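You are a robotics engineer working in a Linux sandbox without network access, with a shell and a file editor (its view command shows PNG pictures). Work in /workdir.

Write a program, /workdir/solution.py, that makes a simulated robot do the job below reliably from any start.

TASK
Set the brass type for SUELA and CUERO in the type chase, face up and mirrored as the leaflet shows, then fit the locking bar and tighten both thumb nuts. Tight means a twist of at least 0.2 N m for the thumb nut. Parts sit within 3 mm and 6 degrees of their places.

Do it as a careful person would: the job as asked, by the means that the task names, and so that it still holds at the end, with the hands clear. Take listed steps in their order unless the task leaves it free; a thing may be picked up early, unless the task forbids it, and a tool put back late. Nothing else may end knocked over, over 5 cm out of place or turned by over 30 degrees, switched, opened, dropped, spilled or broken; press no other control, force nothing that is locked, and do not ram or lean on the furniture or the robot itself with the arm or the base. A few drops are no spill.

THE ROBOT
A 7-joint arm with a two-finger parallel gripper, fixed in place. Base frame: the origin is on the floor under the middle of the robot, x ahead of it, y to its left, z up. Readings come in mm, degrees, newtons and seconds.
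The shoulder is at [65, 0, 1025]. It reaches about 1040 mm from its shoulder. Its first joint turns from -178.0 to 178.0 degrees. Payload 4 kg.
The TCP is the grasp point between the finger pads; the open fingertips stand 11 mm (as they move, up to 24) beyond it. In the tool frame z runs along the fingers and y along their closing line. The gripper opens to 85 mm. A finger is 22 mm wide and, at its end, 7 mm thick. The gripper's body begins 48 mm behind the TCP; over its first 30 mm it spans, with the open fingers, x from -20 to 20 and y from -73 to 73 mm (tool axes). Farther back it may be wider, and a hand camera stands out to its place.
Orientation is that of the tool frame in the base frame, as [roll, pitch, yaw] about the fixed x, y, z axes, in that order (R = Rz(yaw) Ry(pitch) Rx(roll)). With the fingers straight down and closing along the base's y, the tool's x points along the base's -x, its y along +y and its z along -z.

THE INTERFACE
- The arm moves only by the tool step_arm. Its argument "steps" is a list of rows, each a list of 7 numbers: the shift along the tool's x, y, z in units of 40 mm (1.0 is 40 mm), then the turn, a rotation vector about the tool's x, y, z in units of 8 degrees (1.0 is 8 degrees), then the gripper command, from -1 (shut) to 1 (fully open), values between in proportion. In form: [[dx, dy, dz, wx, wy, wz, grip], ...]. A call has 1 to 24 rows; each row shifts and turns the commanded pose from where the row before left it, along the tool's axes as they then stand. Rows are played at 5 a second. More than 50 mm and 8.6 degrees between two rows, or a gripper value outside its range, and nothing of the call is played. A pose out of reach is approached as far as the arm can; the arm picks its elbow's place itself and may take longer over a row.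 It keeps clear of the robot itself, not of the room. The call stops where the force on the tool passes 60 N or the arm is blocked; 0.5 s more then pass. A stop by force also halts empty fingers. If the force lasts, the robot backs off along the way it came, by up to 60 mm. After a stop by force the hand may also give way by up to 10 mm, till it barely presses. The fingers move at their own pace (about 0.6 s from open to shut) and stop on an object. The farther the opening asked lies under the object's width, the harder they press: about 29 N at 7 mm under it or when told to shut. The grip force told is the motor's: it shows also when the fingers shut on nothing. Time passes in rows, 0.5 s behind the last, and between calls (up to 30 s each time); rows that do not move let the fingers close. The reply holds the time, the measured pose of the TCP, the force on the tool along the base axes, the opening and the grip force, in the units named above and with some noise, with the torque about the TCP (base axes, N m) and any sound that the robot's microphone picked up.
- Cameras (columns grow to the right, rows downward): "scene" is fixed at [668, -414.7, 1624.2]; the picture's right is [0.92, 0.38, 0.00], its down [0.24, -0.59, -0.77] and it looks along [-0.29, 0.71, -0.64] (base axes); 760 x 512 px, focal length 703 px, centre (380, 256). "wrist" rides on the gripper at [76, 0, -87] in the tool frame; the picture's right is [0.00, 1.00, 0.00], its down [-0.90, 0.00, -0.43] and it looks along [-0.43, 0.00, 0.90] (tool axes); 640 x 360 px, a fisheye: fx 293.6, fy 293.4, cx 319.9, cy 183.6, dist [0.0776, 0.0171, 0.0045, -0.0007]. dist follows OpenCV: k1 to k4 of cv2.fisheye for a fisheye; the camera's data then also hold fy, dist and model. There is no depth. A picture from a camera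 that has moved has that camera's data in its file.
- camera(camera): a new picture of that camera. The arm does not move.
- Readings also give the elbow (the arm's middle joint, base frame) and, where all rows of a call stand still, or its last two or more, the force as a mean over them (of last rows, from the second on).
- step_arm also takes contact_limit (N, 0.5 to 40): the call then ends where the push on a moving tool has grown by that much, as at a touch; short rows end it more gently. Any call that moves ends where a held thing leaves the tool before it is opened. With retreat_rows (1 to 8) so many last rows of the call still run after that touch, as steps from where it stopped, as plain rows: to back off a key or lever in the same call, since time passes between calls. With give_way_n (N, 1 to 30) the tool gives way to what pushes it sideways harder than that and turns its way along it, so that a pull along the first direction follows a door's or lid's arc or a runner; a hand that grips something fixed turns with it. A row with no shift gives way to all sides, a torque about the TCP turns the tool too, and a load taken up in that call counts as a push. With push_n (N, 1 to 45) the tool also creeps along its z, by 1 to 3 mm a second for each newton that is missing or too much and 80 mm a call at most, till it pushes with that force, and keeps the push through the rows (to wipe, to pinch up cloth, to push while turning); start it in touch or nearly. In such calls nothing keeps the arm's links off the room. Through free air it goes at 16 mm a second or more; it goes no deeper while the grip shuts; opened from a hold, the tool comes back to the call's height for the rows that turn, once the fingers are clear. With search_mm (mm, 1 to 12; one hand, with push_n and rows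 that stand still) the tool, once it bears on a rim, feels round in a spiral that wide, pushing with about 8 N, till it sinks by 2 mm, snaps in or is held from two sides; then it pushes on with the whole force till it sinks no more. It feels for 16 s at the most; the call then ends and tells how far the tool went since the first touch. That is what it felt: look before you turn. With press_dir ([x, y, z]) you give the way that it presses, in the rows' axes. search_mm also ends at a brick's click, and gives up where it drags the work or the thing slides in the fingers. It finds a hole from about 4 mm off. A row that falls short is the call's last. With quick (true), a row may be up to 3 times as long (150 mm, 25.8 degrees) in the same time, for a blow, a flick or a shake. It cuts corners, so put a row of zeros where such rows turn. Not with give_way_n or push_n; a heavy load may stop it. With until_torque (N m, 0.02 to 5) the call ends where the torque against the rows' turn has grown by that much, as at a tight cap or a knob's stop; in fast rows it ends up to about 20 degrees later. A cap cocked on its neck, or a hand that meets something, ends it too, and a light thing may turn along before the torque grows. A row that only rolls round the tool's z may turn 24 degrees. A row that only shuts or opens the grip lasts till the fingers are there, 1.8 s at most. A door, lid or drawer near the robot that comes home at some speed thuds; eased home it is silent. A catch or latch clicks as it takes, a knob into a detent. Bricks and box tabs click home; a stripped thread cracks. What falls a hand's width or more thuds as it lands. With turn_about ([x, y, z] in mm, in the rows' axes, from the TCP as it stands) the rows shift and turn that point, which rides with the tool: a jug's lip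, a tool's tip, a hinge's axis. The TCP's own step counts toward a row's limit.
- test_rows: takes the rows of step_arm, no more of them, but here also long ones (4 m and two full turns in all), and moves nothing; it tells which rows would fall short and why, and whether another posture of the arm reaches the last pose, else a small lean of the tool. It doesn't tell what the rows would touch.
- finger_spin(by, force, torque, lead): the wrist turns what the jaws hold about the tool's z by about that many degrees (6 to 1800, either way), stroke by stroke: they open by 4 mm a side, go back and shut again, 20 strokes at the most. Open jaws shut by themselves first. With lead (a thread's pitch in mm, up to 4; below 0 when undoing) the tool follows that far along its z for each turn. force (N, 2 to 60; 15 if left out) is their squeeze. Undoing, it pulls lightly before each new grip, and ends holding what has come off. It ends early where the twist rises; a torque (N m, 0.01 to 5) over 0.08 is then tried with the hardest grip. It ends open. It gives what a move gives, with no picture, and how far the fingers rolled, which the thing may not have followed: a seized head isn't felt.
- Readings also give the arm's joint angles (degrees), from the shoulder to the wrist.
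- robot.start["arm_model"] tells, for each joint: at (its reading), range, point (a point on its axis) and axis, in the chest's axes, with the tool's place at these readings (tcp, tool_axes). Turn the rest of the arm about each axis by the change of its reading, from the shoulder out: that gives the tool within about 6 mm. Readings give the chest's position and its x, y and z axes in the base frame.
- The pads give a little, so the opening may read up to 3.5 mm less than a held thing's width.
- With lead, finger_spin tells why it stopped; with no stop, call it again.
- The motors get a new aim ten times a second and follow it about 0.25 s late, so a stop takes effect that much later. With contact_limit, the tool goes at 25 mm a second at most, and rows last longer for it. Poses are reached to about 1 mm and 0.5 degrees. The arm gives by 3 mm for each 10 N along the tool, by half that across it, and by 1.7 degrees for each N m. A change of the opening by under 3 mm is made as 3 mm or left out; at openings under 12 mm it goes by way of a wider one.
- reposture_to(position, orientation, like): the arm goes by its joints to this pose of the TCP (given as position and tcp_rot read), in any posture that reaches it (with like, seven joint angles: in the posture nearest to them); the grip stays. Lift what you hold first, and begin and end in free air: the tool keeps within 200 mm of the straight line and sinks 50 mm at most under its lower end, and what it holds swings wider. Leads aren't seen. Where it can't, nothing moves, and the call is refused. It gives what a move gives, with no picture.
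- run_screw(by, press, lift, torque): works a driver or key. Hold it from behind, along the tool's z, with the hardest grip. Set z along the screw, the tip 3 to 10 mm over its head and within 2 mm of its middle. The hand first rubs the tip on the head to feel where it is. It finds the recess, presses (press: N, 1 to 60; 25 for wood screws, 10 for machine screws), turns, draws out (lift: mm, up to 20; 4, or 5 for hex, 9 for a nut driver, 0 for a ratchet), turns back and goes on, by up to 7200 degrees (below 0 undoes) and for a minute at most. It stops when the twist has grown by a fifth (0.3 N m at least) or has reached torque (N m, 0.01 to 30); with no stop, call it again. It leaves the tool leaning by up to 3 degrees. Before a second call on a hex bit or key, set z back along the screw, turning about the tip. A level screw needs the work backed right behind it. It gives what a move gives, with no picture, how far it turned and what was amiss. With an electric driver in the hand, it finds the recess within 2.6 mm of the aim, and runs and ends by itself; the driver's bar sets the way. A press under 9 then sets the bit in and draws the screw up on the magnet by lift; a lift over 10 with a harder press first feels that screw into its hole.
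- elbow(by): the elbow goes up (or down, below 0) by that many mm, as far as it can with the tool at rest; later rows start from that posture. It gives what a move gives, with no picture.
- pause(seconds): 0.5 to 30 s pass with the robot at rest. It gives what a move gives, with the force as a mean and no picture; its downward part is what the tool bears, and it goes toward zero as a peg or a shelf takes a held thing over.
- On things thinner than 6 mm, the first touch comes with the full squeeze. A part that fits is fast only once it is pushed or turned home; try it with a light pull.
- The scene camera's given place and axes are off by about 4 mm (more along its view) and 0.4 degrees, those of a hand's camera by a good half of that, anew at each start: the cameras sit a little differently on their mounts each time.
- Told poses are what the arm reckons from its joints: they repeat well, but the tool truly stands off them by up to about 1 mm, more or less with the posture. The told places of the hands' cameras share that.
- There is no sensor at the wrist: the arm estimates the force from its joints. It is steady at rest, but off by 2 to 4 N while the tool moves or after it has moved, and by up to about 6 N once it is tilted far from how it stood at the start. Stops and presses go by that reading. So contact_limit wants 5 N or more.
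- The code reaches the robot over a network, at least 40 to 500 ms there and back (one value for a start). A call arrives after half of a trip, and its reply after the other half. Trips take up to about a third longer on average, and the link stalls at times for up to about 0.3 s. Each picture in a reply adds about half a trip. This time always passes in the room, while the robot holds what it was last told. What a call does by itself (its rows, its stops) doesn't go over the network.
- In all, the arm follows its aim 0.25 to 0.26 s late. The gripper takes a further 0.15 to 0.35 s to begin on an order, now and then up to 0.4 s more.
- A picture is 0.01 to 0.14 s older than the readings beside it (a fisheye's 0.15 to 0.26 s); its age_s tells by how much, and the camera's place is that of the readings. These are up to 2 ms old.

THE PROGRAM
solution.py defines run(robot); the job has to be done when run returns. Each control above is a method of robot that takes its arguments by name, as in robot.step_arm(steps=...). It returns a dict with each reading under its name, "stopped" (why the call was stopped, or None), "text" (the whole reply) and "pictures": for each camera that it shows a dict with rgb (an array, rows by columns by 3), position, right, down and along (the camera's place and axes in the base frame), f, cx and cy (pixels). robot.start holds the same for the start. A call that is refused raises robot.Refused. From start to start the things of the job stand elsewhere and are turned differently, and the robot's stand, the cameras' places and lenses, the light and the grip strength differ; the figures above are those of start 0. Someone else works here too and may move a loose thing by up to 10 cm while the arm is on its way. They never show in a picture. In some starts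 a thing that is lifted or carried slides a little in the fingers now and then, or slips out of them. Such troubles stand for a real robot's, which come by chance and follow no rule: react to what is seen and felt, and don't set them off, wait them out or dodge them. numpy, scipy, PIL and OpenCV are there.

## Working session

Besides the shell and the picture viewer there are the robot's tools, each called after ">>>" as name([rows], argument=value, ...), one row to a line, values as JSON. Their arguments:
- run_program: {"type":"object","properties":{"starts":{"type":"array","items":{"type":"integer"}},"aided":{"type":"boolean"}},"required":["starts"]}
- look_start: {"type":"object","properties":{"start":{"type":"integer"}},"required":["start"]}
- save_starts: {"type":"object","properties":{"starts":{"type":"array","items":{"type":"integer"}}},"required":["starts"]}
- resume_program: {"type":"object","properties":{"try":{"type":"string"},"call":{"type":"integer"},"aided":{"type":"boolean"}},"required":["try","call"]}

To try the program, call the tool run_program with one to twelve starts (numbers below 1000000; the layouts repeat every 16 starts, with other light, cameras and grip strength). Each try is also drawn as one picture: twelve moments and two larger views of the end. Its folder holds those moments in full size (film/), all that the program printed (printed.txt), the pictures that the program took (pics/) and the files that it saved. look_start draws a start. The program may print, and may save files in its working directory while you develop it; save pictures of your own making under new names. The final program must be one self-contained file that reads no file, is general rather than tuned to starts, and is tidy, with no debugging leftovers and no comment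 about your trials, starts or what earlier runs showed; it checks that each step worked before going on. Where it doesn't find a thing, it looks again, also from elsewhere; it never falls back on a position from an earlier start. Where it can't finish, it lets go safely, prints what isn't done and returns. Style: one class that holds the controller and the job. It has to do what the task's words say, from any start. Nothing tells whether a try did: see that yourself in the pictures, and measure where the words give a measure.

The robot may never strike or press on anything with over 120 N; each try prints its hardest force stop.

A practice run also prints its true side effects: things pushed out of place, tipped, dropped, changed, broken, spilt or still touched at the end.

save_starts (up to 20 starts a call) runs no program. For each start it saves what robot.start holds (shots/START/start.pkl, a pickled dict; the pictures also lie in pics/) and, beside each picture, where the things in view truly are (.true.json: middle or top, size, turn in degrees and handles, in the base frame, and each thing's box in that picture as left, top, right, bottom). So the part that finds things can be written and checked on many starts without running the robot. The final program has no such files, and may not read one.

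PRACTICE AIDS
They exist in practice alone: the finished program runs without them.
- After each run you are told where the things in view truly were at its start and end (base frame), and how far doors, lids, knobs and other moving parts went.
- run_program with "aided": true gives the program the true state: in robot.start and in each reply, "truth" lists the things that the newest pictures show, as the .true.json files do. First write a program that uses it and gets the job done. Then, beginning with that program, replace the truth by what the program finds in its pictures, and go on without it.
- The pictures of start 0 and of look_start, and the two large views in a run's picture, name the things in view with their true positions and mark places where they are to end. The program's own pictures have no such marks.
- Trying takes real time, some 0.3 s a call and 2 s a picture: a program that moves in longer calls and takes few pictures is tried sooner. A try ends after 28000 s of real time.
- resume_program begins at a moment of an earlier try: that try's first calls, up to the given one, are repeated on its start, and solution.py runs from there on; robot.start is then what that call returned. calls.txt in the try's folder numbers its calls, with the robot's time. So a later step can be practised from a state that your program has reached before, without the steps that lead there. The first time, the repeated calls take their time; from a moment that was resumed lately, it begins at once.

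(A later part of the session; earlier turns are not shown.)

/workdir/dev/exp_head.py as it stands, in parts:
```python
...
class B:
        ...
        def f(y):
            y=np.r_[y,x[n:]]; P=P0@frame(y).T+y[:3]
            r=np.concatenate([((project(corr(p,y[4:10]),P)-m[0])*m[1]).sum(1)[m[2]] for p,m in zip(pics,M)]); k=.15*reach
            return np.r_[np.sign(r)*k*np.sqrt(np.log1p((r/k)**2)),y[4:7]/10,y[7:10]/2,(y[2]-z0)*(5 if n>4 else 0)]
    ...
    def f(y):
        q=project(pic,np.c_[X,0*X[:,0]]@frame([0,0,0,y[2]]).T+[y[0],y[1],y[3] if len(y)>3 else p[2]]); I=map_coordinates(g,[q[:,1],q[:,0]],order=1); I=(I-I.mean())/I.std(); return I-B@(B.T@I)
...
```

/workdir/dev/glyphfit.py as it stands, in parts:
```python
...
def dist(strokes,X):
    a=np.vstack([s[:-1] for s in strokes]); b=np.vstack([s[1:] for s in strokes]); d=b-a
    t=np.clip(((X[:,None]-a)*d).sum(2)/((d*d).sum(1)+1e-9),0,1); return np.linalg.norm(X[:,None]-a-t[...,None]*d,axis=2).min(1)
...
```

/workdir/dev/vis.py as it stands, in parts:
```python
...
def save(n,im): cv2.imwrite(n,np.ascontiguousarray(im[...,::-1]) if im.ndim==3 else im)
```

View /workdir/dev/v.png

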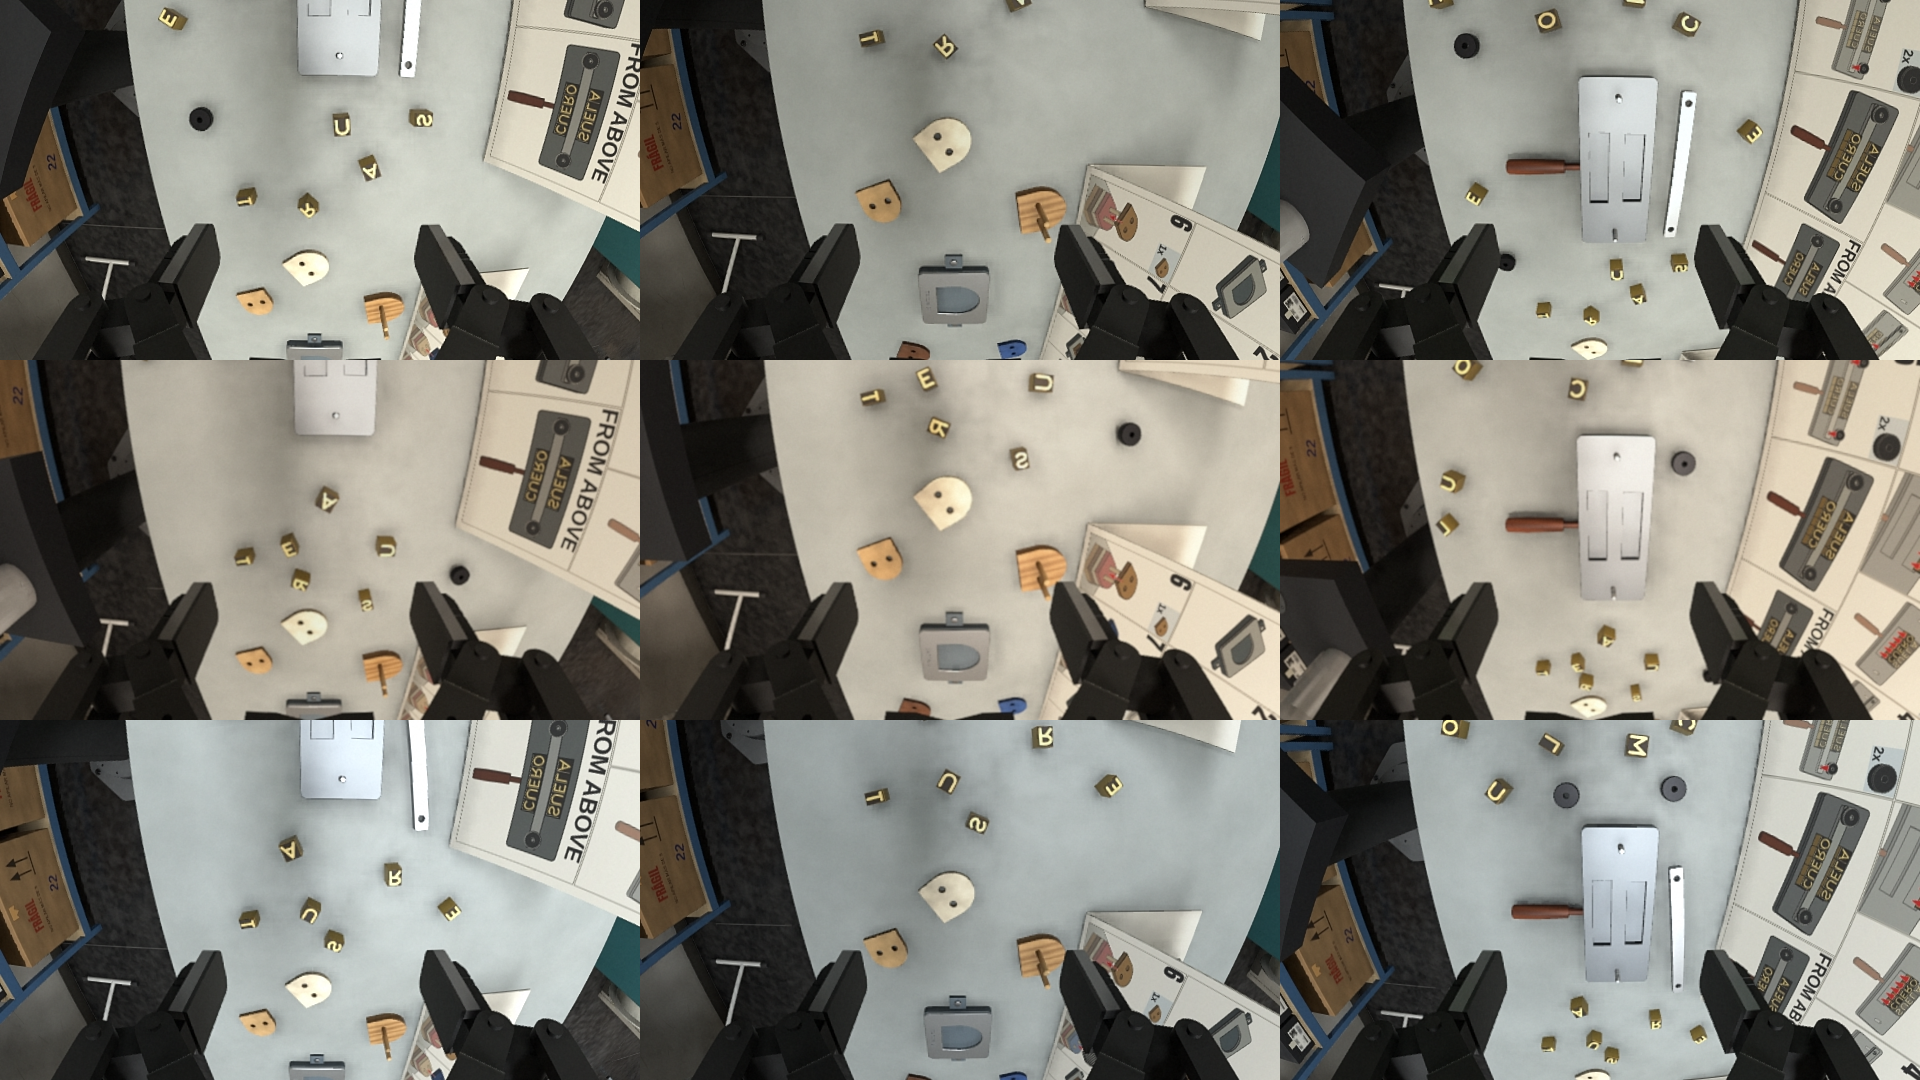

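View /workdir/dev/v2.png

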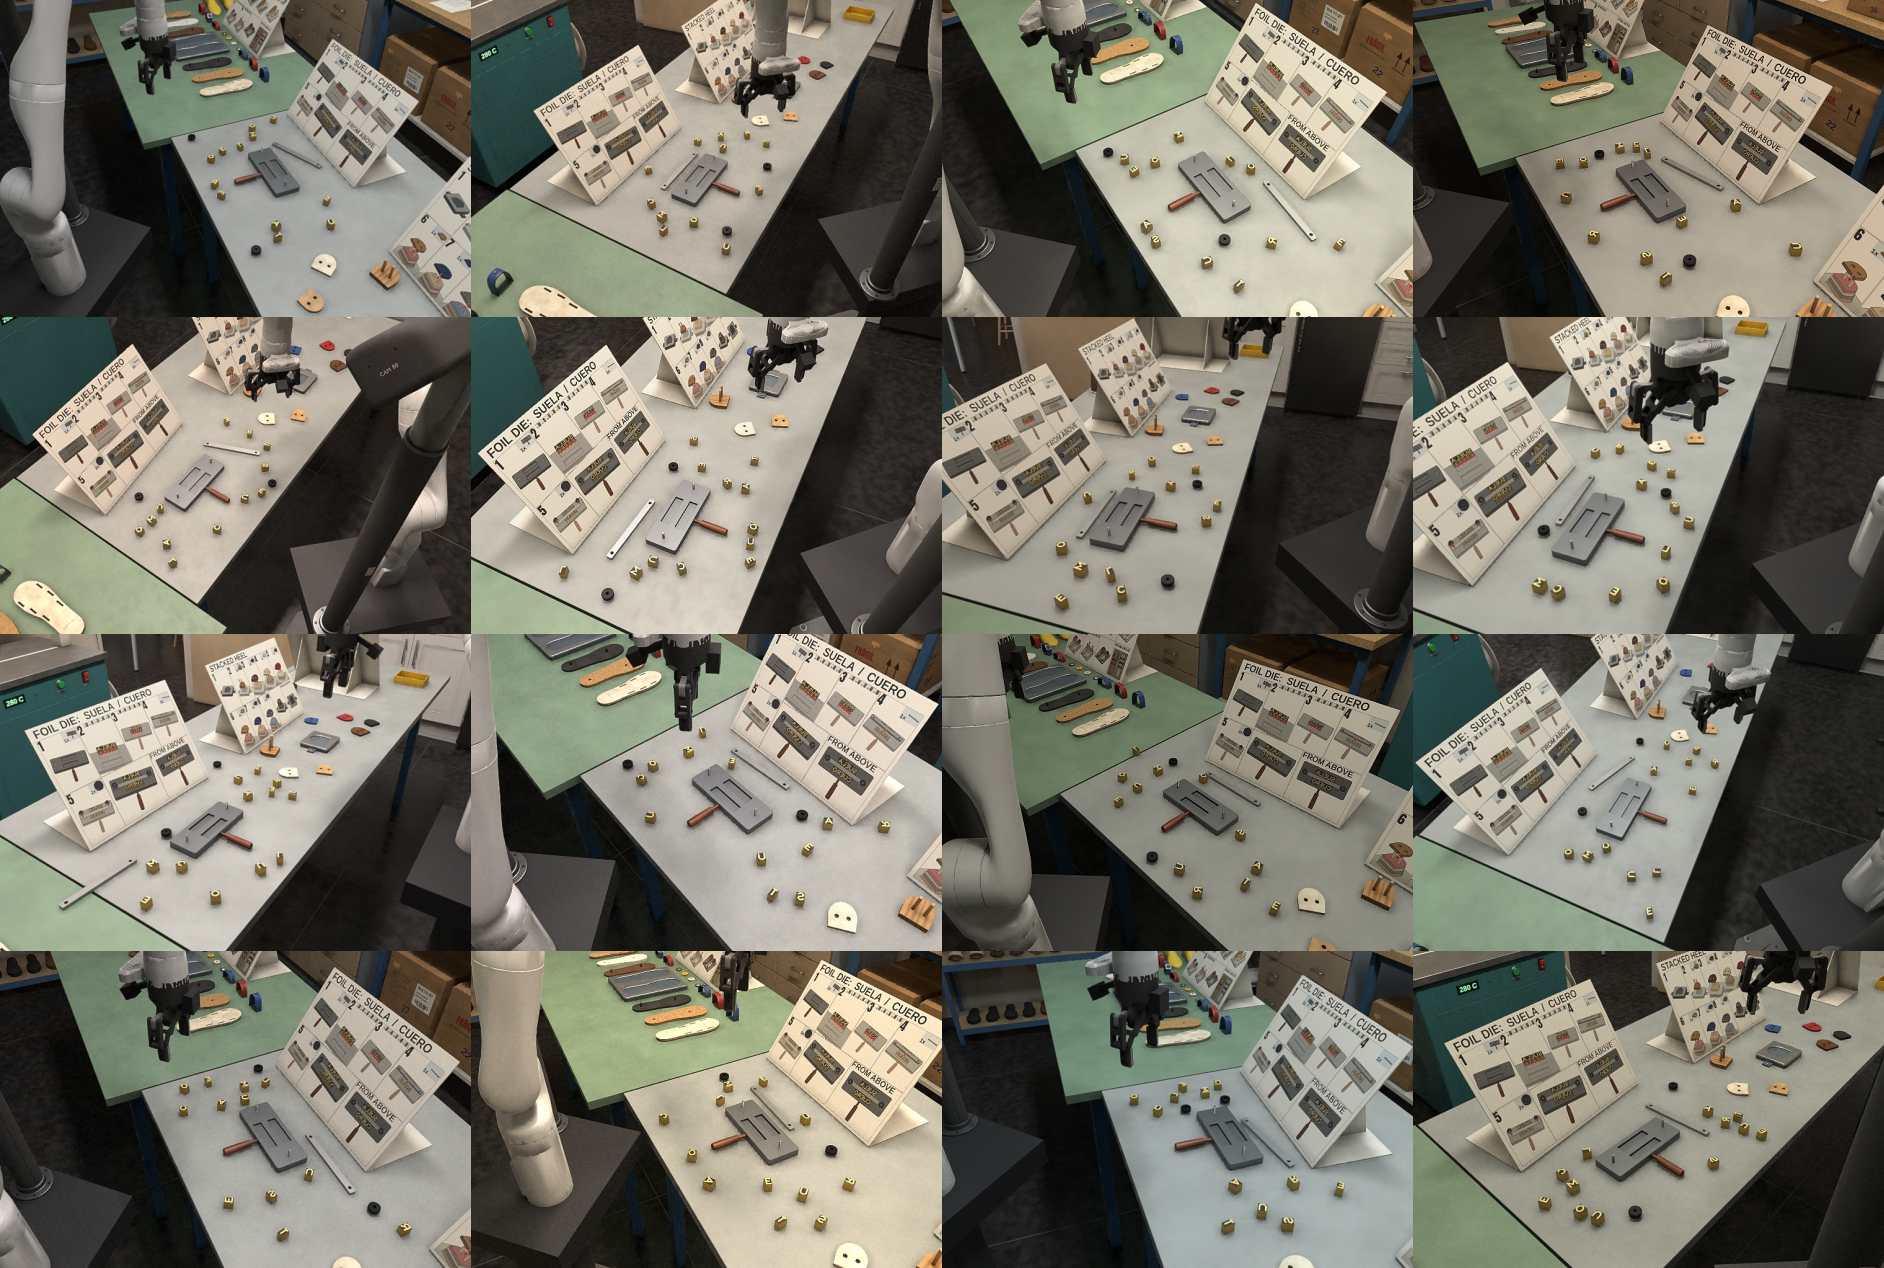

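```bash
mkdir -p /workdir/src; cd /workdir; cat > src/v0.py <<'E'
import time
from types import SimpleNamespace as Record
import cv2
import numpy as np
from scipy.ndimage import map_coordinates
from scipy.optimize import least_squares
from scipy.spatial.transform import Rotation
from scipy.special import ndtr

X, Y, Z = np.eye(3)
WIDTH = dict(S=15, U=17, E=14, L=13, A=19, C=16, R=16, O=18, M=20, T=13)
SIZE = {**{c: np.array([w, 20., 23.]) for c, w in WIDTH.items()}, "bar": np.array([186., 16., 9.]), "nut": np.array([26., 26., 15.])}
RELIEF=1.5
def arc(x, y, a, b, start, end):
    t = np.radians(np.linspace(start, end, 40))
    return list(zip(x + a * np.cos(t), y + b * np.sin(t)))
STROKES = {
    "S": [arc(0, 3.5, 4.7, 3.5, 26, 270) + arc(0, -3.5, 4.7, 3.5, 90, -154)],
    "U": [[(-5.8, 7)] + arc(0, -1.9, 5.8, 5.1, 180, 360) + [(5.8, 7)]],
    "E": [[(4.3, 7), (-4.3, 7), (-4.3, -7), (4.3, -7)], [(-4.3, 0), (2.2, 0)]],
    "L": [[(-3.9, 7), (-3.9, -7), (3.9, -7)]],
    "A": [[(-6.6, -6.9), (0, 6.9), (6.6, -6.9)], [(-4.5, -2.7), (4.5, -2.7)]],
    "C": [arc(.9, 0, 6, 7, 46, 314)],
    "R": [[(-5.1, -7), (-5.1, 7)] + arc(0, 3.2, 5.1, 3.8, 90, -90) + [(-5.1, -.6)], [(0, -.6), (5.1, -7)]],
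    "O": [arc(0, 0, 6.2, 7, 0, 360)],
    "M": [[(-7.5, -7), (-7.5, 7), (0, -2.6), (7.5, 7), (7.5, -7)]],
    "T": [[(-3.4, 7), (3.4, 7)], [(0, 7), (0, -7)]],
}
def turn(axis, degrees):
    return Rotation.from_rotvec(np.multiply(axis, degrees), degrees=True).as_matrix()
def unit(v): return v/np.linalg.norm(v)
def bearing(v): return np.degrees(np.arctan2(v[1], v[0]))
def wrap(a): return (a+180)%360-180
def field(c):
    im=np.full((301,301),255,np.uint8)
    for s in STROKES[c]:
        cv2.polylines(im,[np.rint((np.array(s)*[-10,10]+150)*8).astype(np.int32)],False,0,1,cv2.LINE_8,3)
    return cv2.distanceTransform(im,cv2.DIST_L2,cv2.DIST_MASK_PRECISE)/10-1.52
FIELD={c:field(c) for c in STROKES}
def glyph(c,x,y): return map_coordinates(FIELD[c],[y*10+150,x*10+150],order=1,mode='nearest')
def view(pic,mount=np.zeros(6)):
    R=np.column_stack([pic['right'],pic['down'],pic['along']])
    return Record(rgb=np.asarray(pic['rgb'],np.float32),p=pic['position']+R@mount[:3],R=R@turn(mount[3:],1),f=np.array([pic['f'],pic.get('fy',pic['f'])]),c=np.array([pic['cx'],pic['cy']]),dist=pic.get('dist'))
def project(v,P):
    d=(P-v.p)@v.R
    if v.dist is None: return v.c+v.f*d[...,:2]/np.maximum(d[...,2:],1)
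    r=np.hypot(d[...,:1],d[...,1:2])+1e-9; a=np.arctan2(r,d[...,2:])
    return v.c+v.f*d[...,:2]/r*a*np.polyval([*v.dist[::-1],1],a*a)
def sample(v,P):
    q=project(v,P).astype(np.float32)
    return cv2.remap(v.rgb,q,None,cv2.INTER_LINEAR,borderValue=(np.nan,)*3)
def lattice(half,pitch):
    t=np.arange(-round(half/pitch),round(half/pitch)+1)*pitch
    return np.stack([*np.meshgrid(t,t),np.zeros((len(t),len(t)))],-1)
def template(c,pitch=.7):
    g=lattice(9.8,pitch); g=g[:,abs(g[0,:,0])<=WIDTH[c]/2]
    return ndtr(-glyph(c,g[...,0],g[...,1])/.7).astype(np.float32)
TEMPLATE={c:template(c) for c in STROKES}
def guesses(v,spot,ch=2,half=21):
    g=lattice(half,.7); best={}
    for yaw in range(0,360,6):
        R=turn(Z,yaw); im=np.nan_to_num(sample(v,spot+g@R.T)[...,ch])
        for c,T in TEMPLATE.items():
            _,s,_,(j,i)=cv2.minMaxLoc(cv2.matchTemplate(im,T,cv2.TM_CCOEFF_NORMED))
            if s>best.get(c,(-1,))[0]: best[c]=(s,c,spot+R@g[i+T.shape[0]//2,j+T.shape[1]//2]-11.5*Z,R)
    return sorted(best.values(),key=lambda b:-b[0])
CORNERS=np.array([(x,y,z) for x in (-1,1) for y in (-1,1) for z in (-1,1)])
def cover(poly,G,blur):
    poly=poly[cv2.convexHull(poly.astype(np.float32),returnPoints=False)[:,0]]
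    e=np.roll(poly,-1,0)-poly; n=e[:,::-1]*[1,-1]/(np.linalg.norm(e,axis=1)[:,None]+1e-9)
    return ndtr(-(G@n.T-(n*poly).sum(1)).max(1)/blur)
def regions(c,p,R,eye,B,d,G,blur):
    size=SIZE[c]; C=CORNERS*(size-RELIEF*Z)/2-RELIEF/2*Z
    Q=(p+C@R.T-eye)@B; Q=Q[:,:2]/Q[:,2:]*d
    e=(eye-p)@R; rays=np.c_[G,np.full(len(G),d)]@B.T@R
    faces=[cover(Q[CORNERS[:,k]==np.sign(e[k])],G,blur)*(abs(e[k])>size[k]/2) for k in range(3)]
    tot=sum(faces); faces=[f/np.maximum(tot,1) for f in faces]
    ds=[glyph(c,*(e+rays*((size[2]/2-h-e[2])/rays[:,2:]))[:,:2].T) for h in (0,RELIEF/2,RELIEF)]
    vis=e[2]>size[2]/2
    top=ndtr(-ds[0]/blur)*vis; both=ndtr(-np.min(ds,0)/blur)*vis
    return np.column_stack([top,both-top]+[f*(1-both) for f in faces]+[(1-np.minimum(tot,1))*(1-both)])
def fit_block(v,c,p,R,dofs,keep=None,centre=None,pitch=None,full=False):
    centre=p if centre is None else centre
    d=np.linalg.norm(centre-v.p); w=(centre-v.p)/d; a=unit(np.cross(v.R[:,1],w)); B=np.column_stack([a,np.cross(w,a),w])
    px=d/v.f[0]; blur=max(.95*px,.35); g=lattice(21,pitch or max(px,.5)); I=sample(v,centre+g@B.T).reshape(-1,3); G=g.reshape(-1,3)[:,:2]
    use=np.isfinite(I[:,0])&(regions(c,p,R,v.p,B,d,G,2.5)[:,-1]<.9)
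    if keep is not None: use&=keep(centre+g.reshape(-1,3)@B.T)
    G=G[use]; I=np.sqrt(I[use]+4); I=I-I.mean(0); sc=np.sqrt((I**2).sum())
    def pose(x): t=x@dofs; return p+t[:3],turn(t[3:],1)@R
    def res(x):
        A=regions(c,*pose(x),v.p,B,d,G,blur); A=np.c_[A,A[:,[0]]*G/10,A[:,[-1]]*G/10]
        co=np.linalg.solve(A.T@A+.5*np.eye(A.shape[1]),A.T@I)
        return ((I-A@co)/sc).ravel()
    r=least_squares(lambda x:res(x-100),np.full(len(dofs),100.),diff_step=1e-3,max_nfev=12,ftol=1e-3,method='trf',x_scale=1) if 0 else lm(res,len(dofs))
    x,cost=r
    if full:
        im=np.zeros((use.size,3)); im[use]=I; m=np.zeros((use.size,3)); m[use]=I-res(x).reshape(-1,3)*sc
        return pose(x),1-cost,np.hstack([im.reshape(g.shape),m.reshape(g.shape)])
    return pose(x),1-cost
def lm(res,n,rounds=10):
    x=np.zeros(n); r=res(x)
    for _ in range(rounds):
        J=np.column_stack([(res(x+.1*e)-r)/.1 for e in np.eye(n)]); step=-np.linalg.lstsq(J,r,rcond=None)[0]
        for k in (2,1,.4):
            new=res(x+k*step)
            if new@new<r@r: break
        else: break
        x,r=x+k*step,new
        if abs(step).max()<.02: break
    return x,r@r
FLAT=np.array([[1,0,0,0,0,0],[0,1,0,0,0,0],[0,0,0,0,0,4.]])
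E
cat > /tmp/t1.py <<'E'
import sys,pickle; sys.path.insert(0,'/workdir/src'); sys.path.insert(0,'/workdir/dev')
from v0 import *
from vis import save
np.set_printoptions(suppress=True,precision=2,linewidth=200)
ims=[]
for run in ('006_start1','006_start8','006_start14'):
    D=dict(pickle.load(open(f'runs/{run}/log.pkl','rb'))); x=pickle.load(open(f'dev/x_{run}.pkl','rb'))
    for n in ('sv0','sv2'):
        v=view(D[n]['pictures']['wrist'],x[4:10])
        for t in D[n]['truth']:
            if 'letter' not in t['name']: continue
            c=t['name'][7].upper(); p=np.array(t['centre']); p[2]=763; q=project(v,p)
            if not(20<q[0]<620 and 14<q[1]<345): continue
            ang=np.degrees(np.arccos(-unit(p-v.p)[2]))
            t0=time.time(); gs=guesses(v,p+[2,-2,0]); t1=time.time()
            fs=[(fit_block(v,k,pp,R,FLAT,centre=p-11.5*Z,full=True),k,s) for s,k,pp,R in gs[:4]]; fs.sort(key=lambda f:-f[0][1])
            (pp,R),sc,im=fs[0][0]; ims.append(cv2.resize(np.clip(128+im*25,0,255).astype(np.uint8),(240,120),interpolation=cv2.INTER_CUBIC))
            print(run,n,c,f'ang {ang:.0f}','ncc',[(k,round(s,2)) for s,k,_,_ in gs[:3]],'fit',[(k,round(float(f[1]),3)) for f,k,s in fs[:3]],(pp-p)[:2],round(wrap(bearing(R[:,0])-t['yaw'])),f'{t1-t0:.2f} {time.time()-t1:.2f}','' if fs[0][1]==c else 'WRONG')
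while len(ims)%7: ims.append(ims[0]*0)
save('dev/v.png',np.vstack([np.hstack(ims[i:i+7]) for i in range(0,len(ims),7)]))
E
python /tmp/t1.py
```

```text
006_start1 sv0 S ang 23 ncc [('S', 0.88), ('L', 0.66), ('E', 0.57)] fit [('S', 0.928), ('E', 0.678), ('C', 0.642)] [-2.08 -1.22] 179 0.03 0.05 
006_start1 sv0 A ang 25 ncc [('A', 0.86), ('L', 0.76), ('T', 0.54)] fit [('A', 0.942), ('L', 0.64), ('M', 0.593)] [-1.99 -1.58] 0 0.03 0.07 
006_start1 sv0 U ang 15 ncc [('U', 0.88), ('L', 0.76), ('O', 0.64)] fit [('U', 0.924), ('O', 0.714), ('L', 0.691)] [-1.84 -1.72] 0 0.03 0.07 
006_start1 sv0 E ang 28 ncc [('E', 0.85), ('L', 0.66), ('T', 0.59)] fit [('E', 0.921), ('L', 0.845), ('S', 0.701)] [-4.96 -1.45] 0 0.03 0.06 
006_start1 sv0 R ang 31 ncc [('R', 0.77), ('L', 0.68), ('T', 0.62)] fit [('R', 0.933), ('L', 0.778), ('T', 0.573)] [-2.03 -2.85] -1 0.03 0.06 
006_start1 sv0 T ang 32 ncc [('L', 0.71), ('T', 0.7), ('E', 0.44)] fit [('T', 0.926), ('A', 0.734), ('L', 0.651)] [-2.91 -2.96] -1 0.03 0.07 
006_start1 sv2 S ang 44 ncc [('L', 0.68), ('S', 0.57), ('M', 0.55)] fit [('S', 0.907), ('A', 0.51), ('L', 0.48)] [-0.79 -3.63] 180 0.03 0.06 
006_start1 sv2 E ang 33 ncc [('E', 0.81), ('L', 0.69), ('S', 0.48)] fit [('E', 0.945), ('S', 0.829), ('L', 0.786)] [-0.53 -0.95] 1 0.03 0.05 
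006_start1 sv2 A ang 48 ncc [('L', 0.77), ('A', 0.69), ('T', 0.6)] fit [('A', 0.927), ('M', 0.744), ('L', 0.743)] [-0.6  -4.32] -2 0.03 0.06 
006_start1 sv2 C ang 17 ncc [('C', 0.93), ('O', 0.7), ('U', 0.64)] fit [('C', 0.922), ('O', 0.789), ('L', 0.673)] [-1.38 -0.98] 0 0.03 0.07 
006_start1 sv2 U ang 43 ncc [('U', 0.76), ('L', 0.76), ('C', 0.58)] fit [('U', 0.94), ('O', 0.834), ('C', 0.776)] [-0.45 -4.39] 1 0.03 0.04 
006_start1 sv2 E ang 37 ncc [('E', 0.77), ('L', 0.67), ('T', 0.52)] fit [('E', 0.943), ('L', 0.803), ('M', 0.78)] [-3.78 -4.44] 0 0.03 0.06 
006_start1 sv2 R ang 52 ncc [('R', 0.67), ('L', 0.64), ('T', 0.61)] fit [('R', 0.919), ('T', 0.788), ('E', 0.783)] [-0.19 -6.3 ] -1 0.03 0.05 
006_start1 sv2 O ang 11 ncc [('O', 0.93), ('C', 0.82), ('U', 0.63)] fit [('O', 0.919), ('L', 0.858), ('C', 0.699)] [-2.29 -0.91] -1 0.03 0.05 
006_start8 sv0 S ang 38 ncc [('L', 0.67), ('S', 0.66), ('T', 0.53)] fit [('S', 0.953), ('T', 0.775), ('E', 0.766)] [ 1.35 -6.72] -177 0.03 0.06 
006_start8 sv0 E ang 27 ncc [('E', 0.75), ('L', 0.65), ('T', 0.56)] fit [('E', 0.949), ('R', 0.847), ('L', 0.608)] [-0.15 -4.31] 0 0.03 0.05 
006_start8 sv0 A ang 17 ncc [('A', 0.91), ('L', 0.69), ('T', 0.67)] fit [('A', 0.928), ('L', 0.55), ('M', 0.54)] [ 0.15 -3.73] -1 0.03 0.06 
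006_start8 sv0 U ang 29 ncc [('U', 0.8), ('L', 0.78), ('T', 0.73)] fit [('U', 0.942), ('L', 0.902), ('T', 0.759)] [ 1.53 -4.86] 1 0.03 0.07 
006_start8 sv0 R ang 33 ncc [('R', 0.71), ('L', 0.68), ('T', 0.61)] fit [('R', 0.951), ('U', 0.873), ('T', 0.868)] [-0.06 -5.53] 1 0.03 0.06 
006_start8 sv0 T ang 32 ncc [('L', 0.67), ('T', 0.66), ('E', 0.42)] fit [('T', 0.937), ('L', 0.822), ('A', 0.751)] [-1.52 -4.92] -1 0.03 0.07 
006_start8 sv2 S ang 55 ncc [('L', 0.63), ('E', 0.41), ('T', 0.4)] fit [('T', 0.953), ('E', 0.89), ('L', 0.752)] [ 2.86 -7.49] 90 0.03 0.06 WRONG
006_start8 sv2 U ang 31 ncc [('U', 0.78), ('L', 0.71), ('C', 0.66)] fit [('U', 0.938), ('L', 0.845), ('C', 0.759)] [-2.76 -3.08] 0 0.03 0.06 
006_start8 sv2 E ang 49 ncc [('L', 0.67), ('E', 0.57), ('T', 0.51)] fit [('E', 0.928), ('T', 0.907), ('M', 0.889)] [-0.86 -9.35] -2 0.03 0.06 
006_start8 sv2 L ang 36 ncc [('T', 0.78), ('L', 0.72), ('U', 0.62)] fit [('L', 0.939), ('U', 0.89), ('T', 0.813)] [-2.99 -3.78] 0 0.03 0.05 
006_start8 sv2 A ang 44 ncc [('L', 0.7), ('T', 0.66), ('A', 0.63)] fit [('A', 0.788), ('M', 0.768), ('L', 0.734)] [ 0.26 -8.36] -99 0.03 0.06 
006_start8 sv2 C ang 6 ncc [('C', 0.97), ('O', 0.74), ('U', 0.65)] fit [('C', 0.942), ('O', 0.782), ('U', 0.598)] [ 0.59 -1.65] 0 0.03 0.07 
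006_start8 sv2 U ang 50 ncc [('L', 0.66), ('T', 0.6), ('U', 0.54)] fit [('L', 0.948), ('U', 0.914), ('T', 0.874)] [-0.76 -6.82] 179 0.03 0.05 WRONG
006_start8 sv2 R ang 53 ncc [('L', 0.65), ('T', 0.52), ('U', 0.49)] fit [('U', 0.967), ('E', 0.917), ('L', 0.907)] [ -0.01 -13.12] -86 0.03 0.06 WRONG
006_start14 sv0 S ang 34 ncc [('S', 0.71), ('L', 0.67), ('E', 0.55)] fit [('S', 0.93), ('T', 0.732), ('L', 0.66)] [-1.29  2.85] 1 0.03 0.07 
006_start14 sv0 E ang 37 ncc [('E', 0.73), ('L', 0.69), ('R', 0.42)] fit [('E', 0.949), ('M', 0.821), ('L', 0.791)] [-0.79  1.31] 0 0.03 0.06 
006_start14 sv0 A ang 17 ncc [('A', 0.83), ('L', 0.67), ('T', 0.62)] fit [('A', 0.911), ('L', 0.563), ('M', 0.526)] [-0.58  3.19] 0 0.03 0.06 
006_start14 sv0 U ang 28 ncc [('U', 0.82), ('L', 0.66), ('C', 0.65)] fit [('U', 0.93), ('C', 0.737), ('T', 0.579)] [-0.79  2.49] 2 0.03 0.06 
006_start14 sv0 R ang 25 ncc [('R', 0.78), ('L', 0.63), ('T', 0.59)] fit [('R', 0.915), ('L', 0.726), ('T', 0.614)] [-0.75  2.07] 1 0.03 0.07 
006_start14 sv0 T ang 33 ncc [('L', 0.69), ('T', 0.61), ('E', 0.42)] fit [('T', 0.921), ('L', 0.713), ('R', 0.645)] [-0.66  3.74] 0 0.03 0.06 
006_start14 sv2 S ang 56 ncc [('L', 0.65), ('E', 0.56), ('T', 0.53)] fit [('S', 0.904), ('E', 0.876), ('T', 0.792)] [-2.77  3.32] 2 0.03 0.06 
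006_start14 sv2 U ang 20 ncc [('U', 0.84), ('L', 0.77), ('T', 0.68)] fit [('U', 0.93), ('O', 0.731), ('L', 0.719)] [0.94 4.21] 0 0.03 0.05 
006_start14 sv2 E ang 55 ncc [('L', 0.63), ('E', 0.63), ('T', 0.5)] fit [('E', 0.923), ('L', 0.91), ('M', 0.89)] [-2.04  1.57] -2 0.03 0.06 
006_start14 sv2 L ang 10 ncc [('L', 0.86), ('U', 0.65), ('T', 0.54)] fit [('L', 0.908), ('U', 0.743), ('C', 0.515)] [1.44 2.62] 0 0.03 0.06 
006_start14 sv2 A ang 47 ncc [('L', 0.72), ('A', 0.63), ('T', 0.63)] fit [('A', 0.907), ('L', 0.693), ('U', 0.576)] [-2.69  3.95] 0 0.03 0.06 
006_start14 sv2 U ang 53 ncc [('U', 0.65), ('L', 0.64), ('C', 0.62)] fit [('U', 0.906), ('C', 0.819), ('T', 0.815)] [-2.42  2.94] 2 0.03 0.06 
006_start14 sv2 R ang 50 ncc [('L', 0.65), ('E', 0.6), ('R', 0.6)] fit [('R', 0.909), ('T', 0.657), ('L', 0.53)] [-1.89  2.45] 3 0.03 0.05 
006_start14 sv2 M ang 9 ncc [('M', 0.91), ('E', 0.65), ('L', 0.6)] fit [('M', 0.907), ('A', 0.504), ('E', 0.501)] [0.63 1.18] 0 0.03 0.06 
```

View /workdir/dev/v.png

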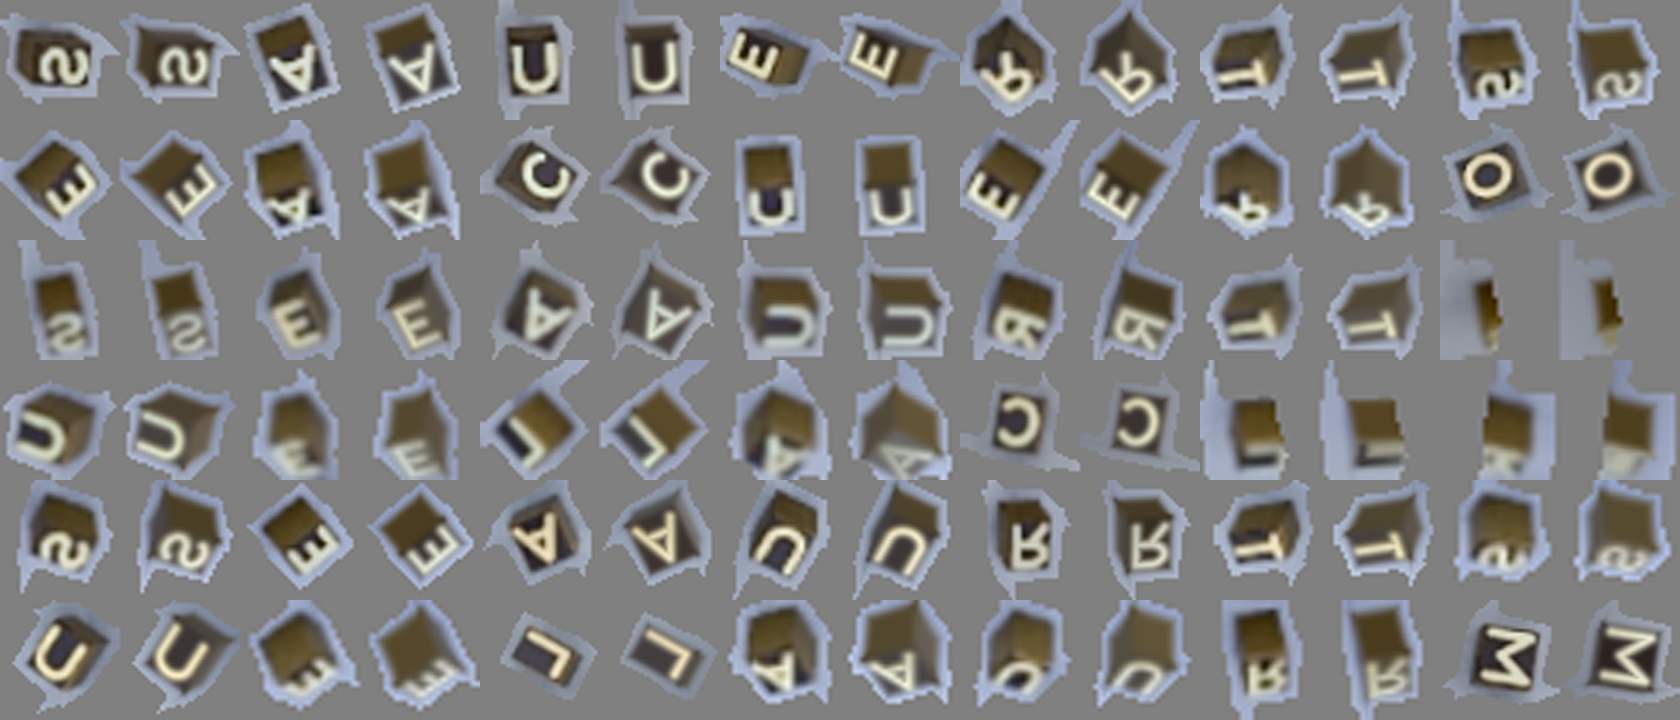

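```bash
cd /workdir; python - <<'E'
s=open('src/v0.py').read()
s=s.replace("""    tot=sum(faces); faces=[f/np.maximum(tot,1) for f in faces]
""","""    tot=cover(Q,G,blur); faces=[f*tot/(sum(faces)+1e-6) for f in faces]
""")
open('src/v0.py','w').write(s)
E
cat > /tmp/t2.py <<'E'
import sys,pickle; sys.path.insert(0,'/workdir/src'); sys.path.insert(0,'/workdir/dev')
from v0 import *
from vis import save
np.set_printoptions(suppress=True,precision=2,linewidth=200)
print(open('runs/007_start7/printed.txt').read()[:9000])
E
python /tmp/t2.py | cut -c1-220; tail -32 runs/007_start7/solution.py
```

```text
home t: 2.4
position: [436.1, 435.9, 850.1]
tcp_rot: [-179.8, 0.2, 134.9]
force: [-0.4, 2.1, 0.1]
wrist_torque: [-0.42, -0.21, 0.02]
opening: 85.2
finger_force: 0.0
joint angles: [50.9, 46.2, 3.2, 73.6, -2.5, 60.5, 87.4]
elbow: [256.1, 232.0, 1316.0]
chest position: [0.0, -0.0, 1024.6]
chest axes: [[1.0, 0.0, 0.0], [0.0, 1.0, 0.0], [0.0, 0.0, 1.0]]
go [439.1 467.5 815. ] 134.9 err [0.  0.5 0.3] [179.8, -0.4, 135.0] F [0.8, 2.6, 0.1] open 85.2 0.1  t 3.5 J [52.0, 51.7, 2.6, 69.0, -2.8, 59.1, 86.0]
roll [78.3, 65.1, 65.6, 70.5, -57.9, 77.8, 28.1] 6.1 [147.1, 374.0, 1195.9]
roll [81.1, 71.2, 78.4, 71.0, -68.6, 85.4, -57.8] 9.0 [132.0, 394.1, 1155.0]
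t: 11.9
position: [438.8, 467.1, 815.2]
tcp_rot: [-179.7, 0.1, -45.0]
force: [0.9, 1.5, -1.0]
wrist_torque: [-0.26, 0.02, -0.01]
opening: 85.2
finger_force: 0.1
joint angles: [60.4, 52.4, 19.8, 69.8, -18.0, 60.5, -84.0]
elbow: [230.1, 288.1, 1279.9]
out of reach, approached as far as the arm can: row 1
chest position: [0.0, -0.0, 1024.6]
chest axes: [[1.0, 0.0, 0.0], [0.0, 1.0, 0.0], [0.0, 0.0, 1.0]]
go [347.1 488.7 815. ] -45.0 err [-0.3 -0.3  0.8] [-179.6, 0.0, -45.0] F [0.4, 1.2, -0.1] open 85.2 0.0  t 13.2 J [70.4, 48.2, 20.0, 79.1, -18.0, 55.4, -91.4]
go [435.5 435.7 815. ] -45.0 err [-0.2  0.5 -0.5] [179.8, 0.1, -44.9] F [1.1, 2.4, -0.4] open 85.2 0.2  t 15.2 J [59.2, 49.6, 19.3, 76.0, -17.5, 57.5, -81.7]
grip 0 0.0 17.6 [0.1, 2.4, -0.5] [435.3 435.8 814.2]
go [435.5 435.7 790. ] -44.9 err [-0.2  0.3 -0.5] [179.9, 0.1, -44.9] F [-1.6, -0.2, 0.2] open 0.0 17.1  t 17.8 J [59.0, 51.6, 18.7, 77.1, -18.1, 54.3, -81.1]
go [435.5 435.7 775. ] -44.9 err [0.1 0.4 8.3] [179.9, 0.1, -44.9] F [0.8, 0.9, 1.9] open 0.0 17.1 stopped in row 8: the force on the tool changed by as much as was asked; the commanded pose now lies on the row's line, a
t: 20.0
position: [435.6, 436.1, 783.3]
tcp_rot: [179.9, 0.1, -44.9]
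force: [0.8, 0.9, 1.9]
wrist_torque: [-0.28, 0.13, 0.18]
opening: 0.0
finger_force: 17.1
joint angles: [58.9, 52.1, 18.5, 77.3, -18.3, 53.6, -81.0]
elbow: [237.1, 283.0, 1281.0]
joints allow a turn about the tool's z of: [120.0, -310.0]
chest position: [0.0, -0.0, 1024.6]
chest axes: [[1.0, 0.0, 0.0], [0.0, 1.0, 0.0], [0.0, 0.0, 1.0]]
stopped in row 8: the force on the tool changed by as much as was asked; the commanded pose now lies on the row's line, as far along as the tool got
go [435.5 435.7 830. ] -44.9 err [-0.2 -0.5 -0.7] [179.9, 0.1, -44.9] F [0.6, 0.3, -0.4] open 0.0 17.3  t 21.1 J [59.3, 48.3, 19.5, 75.7, -17.0, 58.9, -82.0]
go [379.  364.9 830. ] -44.9 err [-0.7 -0.4 -0.5] [-179.7, -0.2, -44.9] F [0.3, 1.6, 0.0] open 0.0 17.4  t 22.4 J [61.4, 38.4, 19.5, 97.1, -16.1, 47.0, -79.7]
go [379.  364.9 772. ] -44.9 err [ 0.2 -0.  -1.1] [180.0, -0.3, -44.9] F [0.5, 1.5, 0.2] open 0.0 17.1  t 23.5 J [59.9, 44.5, 17.2, 98.7, -18.5, 39.6, -77.9]
go [379.  364.9 757. ] -44.9 err [ 0.  -0.1  7.1] [179.9, 0.2, -44.9] F [-0.1, 0.9, 2.0] open 0.0 16.8 stopped in row 9: the force on the tool changed by as much as was asked; the commanded pose now lies on the row's lin
top 759.3 table 740.1
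go [379.  364.8 830. ] -44.9 err [-0.8 -0.7  0.3] [-179.9, -0.2, -45.0] F [0.9, 1.2, 0.0] open 0.0 16.8  t 27.0 J [61.3, 38.4, 19.5, 96.9, -16.0, 47.4, -79.9]
grip 30 30.0 0.0 [0.9, 0.8, -0.2] [378.3 364.3 830.3]
chase [393.02 478.28 759.3  -44.92   2.95  -0.8    1.24  -0.2    0.42  -0.25]
go [369.1 256.1 830. ] 94.0 err [-0.8  0.   0. ] [-179.9, -0.4, 94.1] F [0.0, 1.8, 0.1] open 30.0 0.1  t 32.9 J [24.4, 31.9, -20.7, 112.3, 16.8, 38.5, 38.6]
go [369.1 256.1 805. ] 94.1 err [ 0.3 -0.5 -0.4] [179.9, 0.3, 93.9] F [0.2, 0.0, 0.3] open 30.0 0.0  t 33.8 J [26.5, 34.9, -18.5, 113.2, 19.0, 35.0, 36.3]
letter s [367.29 286.48 -88.  ] 0.223
go [367.1 291.5 795. ] 92.0 err [-0.2  0.3 -0.1] [179.9, 0.3, 91.9] F [-0.1, 1.6, -0.1] open 30.0 0.0  t 35.4 J [31.8, 37.7, -17.2, 109.3, 18.5, 35.8, 31.2]
go [367.1 291.5 776.1] 92.0 err [-0.7 -0.3 -0.5] [-179.7, -0.1, 91.9] F [1.5, 0.9, 1.2] open 30.0 0.1  t 36.9 J [31.9, 40.0, -16.5, 110.1, 19.2, 32.8, 30.9]
grip 0 19.9 21.7 [1.4, 2.0, 1.9] [366.8 291.  776. ]
tcp-letter [-4.55  0.38 12.89]
go [367.1 291.5 840. ] 91.9 err [-0.  -0.2  0.2] [-179.9, -0.2, 92.0] F [0.5, 0.5, -0.5] open 19.9 22.0  t 39.9 J [29.0, 32.8, -20.3, 107.3, 15.8, 42.6, 33.9]
go [425.6 472.7 840. ] 135.1 err [-0.6 -0.1 -0.4] [179.9, 0.3, 135.0] F [0.1, 0.2, -1.1] open 19.9 21.0  t 42.1 J [38.6, 53.2, -29.3, 68.0, 26.0, 65.0, 66.2]
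go [425.6 472.7 799.2] 135.0 err [-0.7  0.  -0.2] [-180.0, -0.1, 135.0] F [-0.3, 1.9, 0.1] open 19.9 21.6  t 43.8 J [38.7, 56.1, -28.4, 69.9, 26.9, 60.3, 65.5]
chase [392.63 479.02 758.91 -44.96]
letter s [429.91 466.76 -44.72 788.83] 0.645
rel [-7.75 -0.66 10.16]
go [423.7 475.8 797.2] 134.8 err [-0.2 -0.4  0.4] [-180.0, -0.1, 135.0] F [0.3, 1.3, -0.7] open 19.9 22.2  t 45.5 J [39.0, 56.4, -28.3, 69.6, 27.0, 60.3, 65.2]
go [423.7 475.8 785.2] 134.9 err [-0.2 -0.3  9.6] [-180.0, -0.1, 135.0] F [0.3, 0.9, -0.5] open 19.9 21.6 stopped in row 6: the force on the tool changed by as much as was asked; the commanded pose now lies on the row's 
floor 758.9 under top 0.39999999999997726
grip 28 28.3 0.3 [0.3, 0.6, -0.6] [423.4 475.5 794.9]
go [423.5 475.5 830. ] 135.0 err [-0.3  0.2  0.3] [179.9, -0.1, 135.0] F [0.9, 1.1, -1.7] open 28.3 0.1  t 51.5 J [38.8, 54.0, -29.2, 68.2, 25.9, 64.0, 66.0]
go [471.2 427.5 815. ] 135.0 err [0.  0.1 0.6] [179.9, -0.1, 135.0] F [-1.1, 2.4, -0.5] open 28.1 0.0  t 52.5 J [32.1, 54.5, -29.1, 70.4, 26.7, 61.5, 71.6]
letter s [430.63 470.44 -39.51 805.96] 0.775
in chase [32.17 21.   46.66]
go [471.2 427.5 830. ] 135.0 err [-0.4 -0.2  0.3] [179.9, 0.1, 135.0] F [-0.2, 0.3, -2.1] open 28.1 0.1  t 54.2 J [32.1, 53.3, -29.4, 69.7, 26.3, 63.2, 71.8]
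go [329.8 258.4 830. ] 134.0 err [-0.1  1.5  0.2] [-179.8, 0.1, 134.0] F [-0.3, 0.0, -0.3] open 28.1 0.0  t 56.7 J [21.1, 31.9, -31.5, 116.5, 26.3, 38.7, 64.3]
go [329.8 258.4 805. ] 134.0 err [ 0.5 -0.3  0.3] [-179.9, 0.1, 133.9] F [-0.8, 2.5, 1.7] open 28.1 0.1  t 58.3 J [22.9, 34.6, -28.8, 118.0, 29.1, 34.5, 62.0]
letter u [309.84 280.93 -46.14] 0.239
go [307.1 283.8 795. ] 133.9 err [-0.2  0.7  0.9] [-179.8, 0.2, 134.0] F [-0.6, 0.9, 0.3] open 28.1 0.2  t 59.9 J [29.5, 35.9, -27.3, 117.8, 29.7, 33.2, 56.2]
go [307.1 283.8 776.1] 133.9 err [-0.4 -0.2  0. ] [179.7, -0.2, 133.9] F [-0.3, 1.5, 0.9] open 28.1 0.0  t 61.4 J [30.9, 38.0, -24.9, 119.2, 32.0, 29.0, 54.3]
grip 0 19.9 21.6 [-1.2, 1.9, 0.7] [307.1 284.6 776.6]
tcp-letter [-4.59 -0.64 13.48]
go [307.1 283.8 840. ] 133.9 err [-0.5  0.7  0.4] [-179.9, 0.0, 133.9] F [2.0, 0.5, -2.2] open 19.9 21.6  t 65.2 J [25.4, 30.9, -32.4, 115.6, 25.1, 40.5, 60.3]
go [414.3 483.9 840. ] 135.1 err [-0.   0.2 -0.7] [-180.0, 0.1, 135.0] F [-1.1, 0.9, -0.8] open 19.9 21.8  t 67.7 J [40.0, 53.7, -29.7, 67.2, 26.1, 65.5, 64.8]
go [414.3 483.9 799.8] 135.0 err [0.8 0.  0.4] [179.9, 0.0, 134.9] F [-0.5, 3.1, -1.1] open 19.9 22.0  t 69.6 J [40.2, 56.4, -28.7, 69.1, 27.3, 60.8, 63.9]
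chase [392.7  478.92 759.05 -45.07]
letter u [423.92 477.54 -42.97 778.25] 0.554
rel [-10.73   1.72  21.96]
go [408.  488.  797.8] 132.9 err [ 0.3 -0.6 -0.8] [180.0, 0.1, 132.9] F [-0.8, 1.1, 0.2] open 19.9 22.2  t 71.4 J [41.1, 56.5, -28.1, 69.4, 26.9, 60.4, 61.3]
go [408.  488.  785.8] 132.9 err [0.9 0.4 2. ] [179.9, 0.1, 133.0] F [0.3, 2.3, 1.7] open 19.9 22.4 stopped in row 10: the force on the tool changed by as much as was asked; the commanded pose now lies on the row's line,
floor 751.3 under top 8.0
grip 28 28.3 0.2 [-0.3, 1.0, -1.3] [407.  487.9 788. ]
go [408.5 488.3 830. ] 133.0 err [-0.7 -0.4 -0.2] [179.9, 0.1, 132.9] F [0.4, 0.6, -0.7] open 28.3 0.1  t 78.0 J [41.0, 54.1, -28.9, 68.0, 25.9, 64.0, 62.1]
go [459.3 439.3 815. ] 133.0 err [-0.7  0.1 -0.1] [-180.0, -0.4, 133.0] F [0.9, 2.9, 0.3] open 28.3 0.1  t 79.1 J [33.6, 54.6, -29.1, 70.3, 26.4, 61.5, 68.2]
letter u [417.06 480.75 -45.54 772.14] 0.287
in chase [15.28 18.72 12.83]
go [459.2 439.3 830. ] 133.0 err [-0.2 -0.4 -0.4] [-179.6, 0.0, 133.0] F [1.0, 0.4, -1.2] open 28.1 0.0  t 80.7 J [33.8, 53.7, -29.3, 69.0, 25.9, 64.0, 68.6]
go [230.7 343.9 830. ] 42.0 err [-0.5  0.1 -0.2] [-179.8, -0.2, 41.7] F [0.1, 3.4, -0.7] open 28.3 0.1  t 83.8 J [58.8, 28.6, -6.2, 116.0, 5.0, 35.4, -26.6]
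go [230.7 343.9 805. ] 41.9 err [-0.4 -0.5 -0.7] [179.6, 0.0, 41.9] F [0.4, 1.5, 0.6] open 28.3 0.1  t 84.8 J [60.0, 31.9, -5.2, 117.0, 6.0, 31.4, -27.6]
letter l [ 253.72  364.41 -138.36] 0.194
go [258.2 368.4 795. ] 41.6 err [ 0.1 -0.4 -1. ] [-179.9, 0.3, 41.9] F [0.1, -0.2, -0.8] open 28.3 0.1  t 86.4 J [57.4, 36.1, -5.7, 110.6, 5.7, 33.8, -24.9]
go [258.2 368.4 776.1] 41.8 err [ 0.2  0.1 -0.4] [-179.9, 0.1, 41.9] F [1.0, 0.
    b.home(c+u*60+Z*850,yaw+180); pics=[]
    def shot(n): return b.snap(n)['pictures']['wrist']
    b.go(c+u*40+v*25+Z*815); pics.append(shot('c0'))
    for k in range(2):
        b.play([(b.ap,b.aR@Rot.from_euler('z',22.5*(i+1),degrees=True).as_matrix()) for i in range(4)]); print('roll',b.rep['joint angles'],b.rep['t'],b.rep['elbow'])
        if k==0: pics.append(shot('c1'))
    b.take(robot.elbow(by=200)); print(b.rep['text'])
    b.go(c-u*40-v*25+Z*815); pics.append(shot('c2'))
    b.go(c+u*60+Z*815,yaw); b.grip(0); b.go(c+u*60+Z*790); b.go(c+u*60+Z*775,step=1.5,contact_limit=5); print(b.rep['text']); top=b.p[2]-24
    b.go(c+u*60+Z*830); b.go(c+u*70-v*90+Z*830); b.go(c+u*70-v*90+Z*772);  b.go(c+u*70-v*90+Z*757,step=1.5,contact_limit=5); table=b.p[2]-24; print('top',top,'table',table)
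    b.go(b.ap*[1,1,0]+Z*830); b.grip(30)
    x=fitchase(pics,np.r_[c[:2],top,yaw,np.zeros(6)],10); print('chase',x); mount=x[4:]
    c=np.r_[x[:2],0]; yaw=x[3]; u=heading(yaw); v=heading(yaw+90)
    end=40.5
    for k in 'sul':
        t=[t for t in TT if t['name']==f'letter {k} type'][0]; p=np.array(t['centre'])*[1,1,0]; y=t['yaw']
        if abs(wrap(y-azi(p)))>90: y+=180
        sg=1 if y==t['yaw'] else -1
        b.go(p-heading(y)*30+Z*830,y); b.go(p-heading(y)*30+Z*805)
        f=fitletter(corr(shot('look'+k),mount),k,p+Z*(table+23),t['yaw']); p=np.r_[f[:2],0]; y=f[2]+(0 if sg==1 else 180)
        off=11-W[k]/2+1.5; g=p-heading(f[2])*off
        b.go(g+Z*795,y); b.go(g+Z*(table+12+24),step=5,contact_limit=8); b.grip(0); gz=b.p[2]; print('tcp-letter',b.R.T@(p+Z*(table+23)-b.p))
        b.go(g+Z*840,step=15); y=yaw+(0 if sg==1 else 180)
        tgt=c+v*19+u*(end-W[k]/2-1.0)
        b.go(tgt-u*off+Z*840,y,step=30); b.go(tgt-u*off+Z*(top+4+gz-table),step=10)
        pic=shot('held'+k); x1=fitchase([pic],x,4,(4,2,2)); print('chase',x1[:4])
        f=fitletter(corr(pic,mount),k,b.p+u*off+Z*(table+23-gz),yaw,True); rel=b.R.T@(np.r_[f[:2],f[3]]-b.p); print('rel',rel)
        tgt=np.r_[x1[:2],0]+v*19+u*(end-W[k]/2-1.0); g=tgt-(b.R@rel)*[1,1,0]
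        b.go(g+Z*(top+2+gz-table),b.yaw()+wrap(x1[3]-f[2])); b.go(g+Z*(top-10+gz-table),step=1.2,contact_limit=5); print('floor',b.p[2]-gz+table,'under top',top-(b.p[2]-gz+table))
        shot('in'+k); b.grip(28); b.go(b.ap*[1,1,0]+Z*830,step=10); b.go(tgt-heading(y)*60+Z*815)
        f=fitletter(corr(shot('set'+k),mount),k,tgt+Z*(top-6+23),yaw,True); print('in chase',frame(x).T@(np.r_[f[:2],f[3]]-x[:3])); end=(np.r_[f[:2],0]-c)@u-W[k]/2
        b.go(b.ap*[1,1,0]+Z*830)
```

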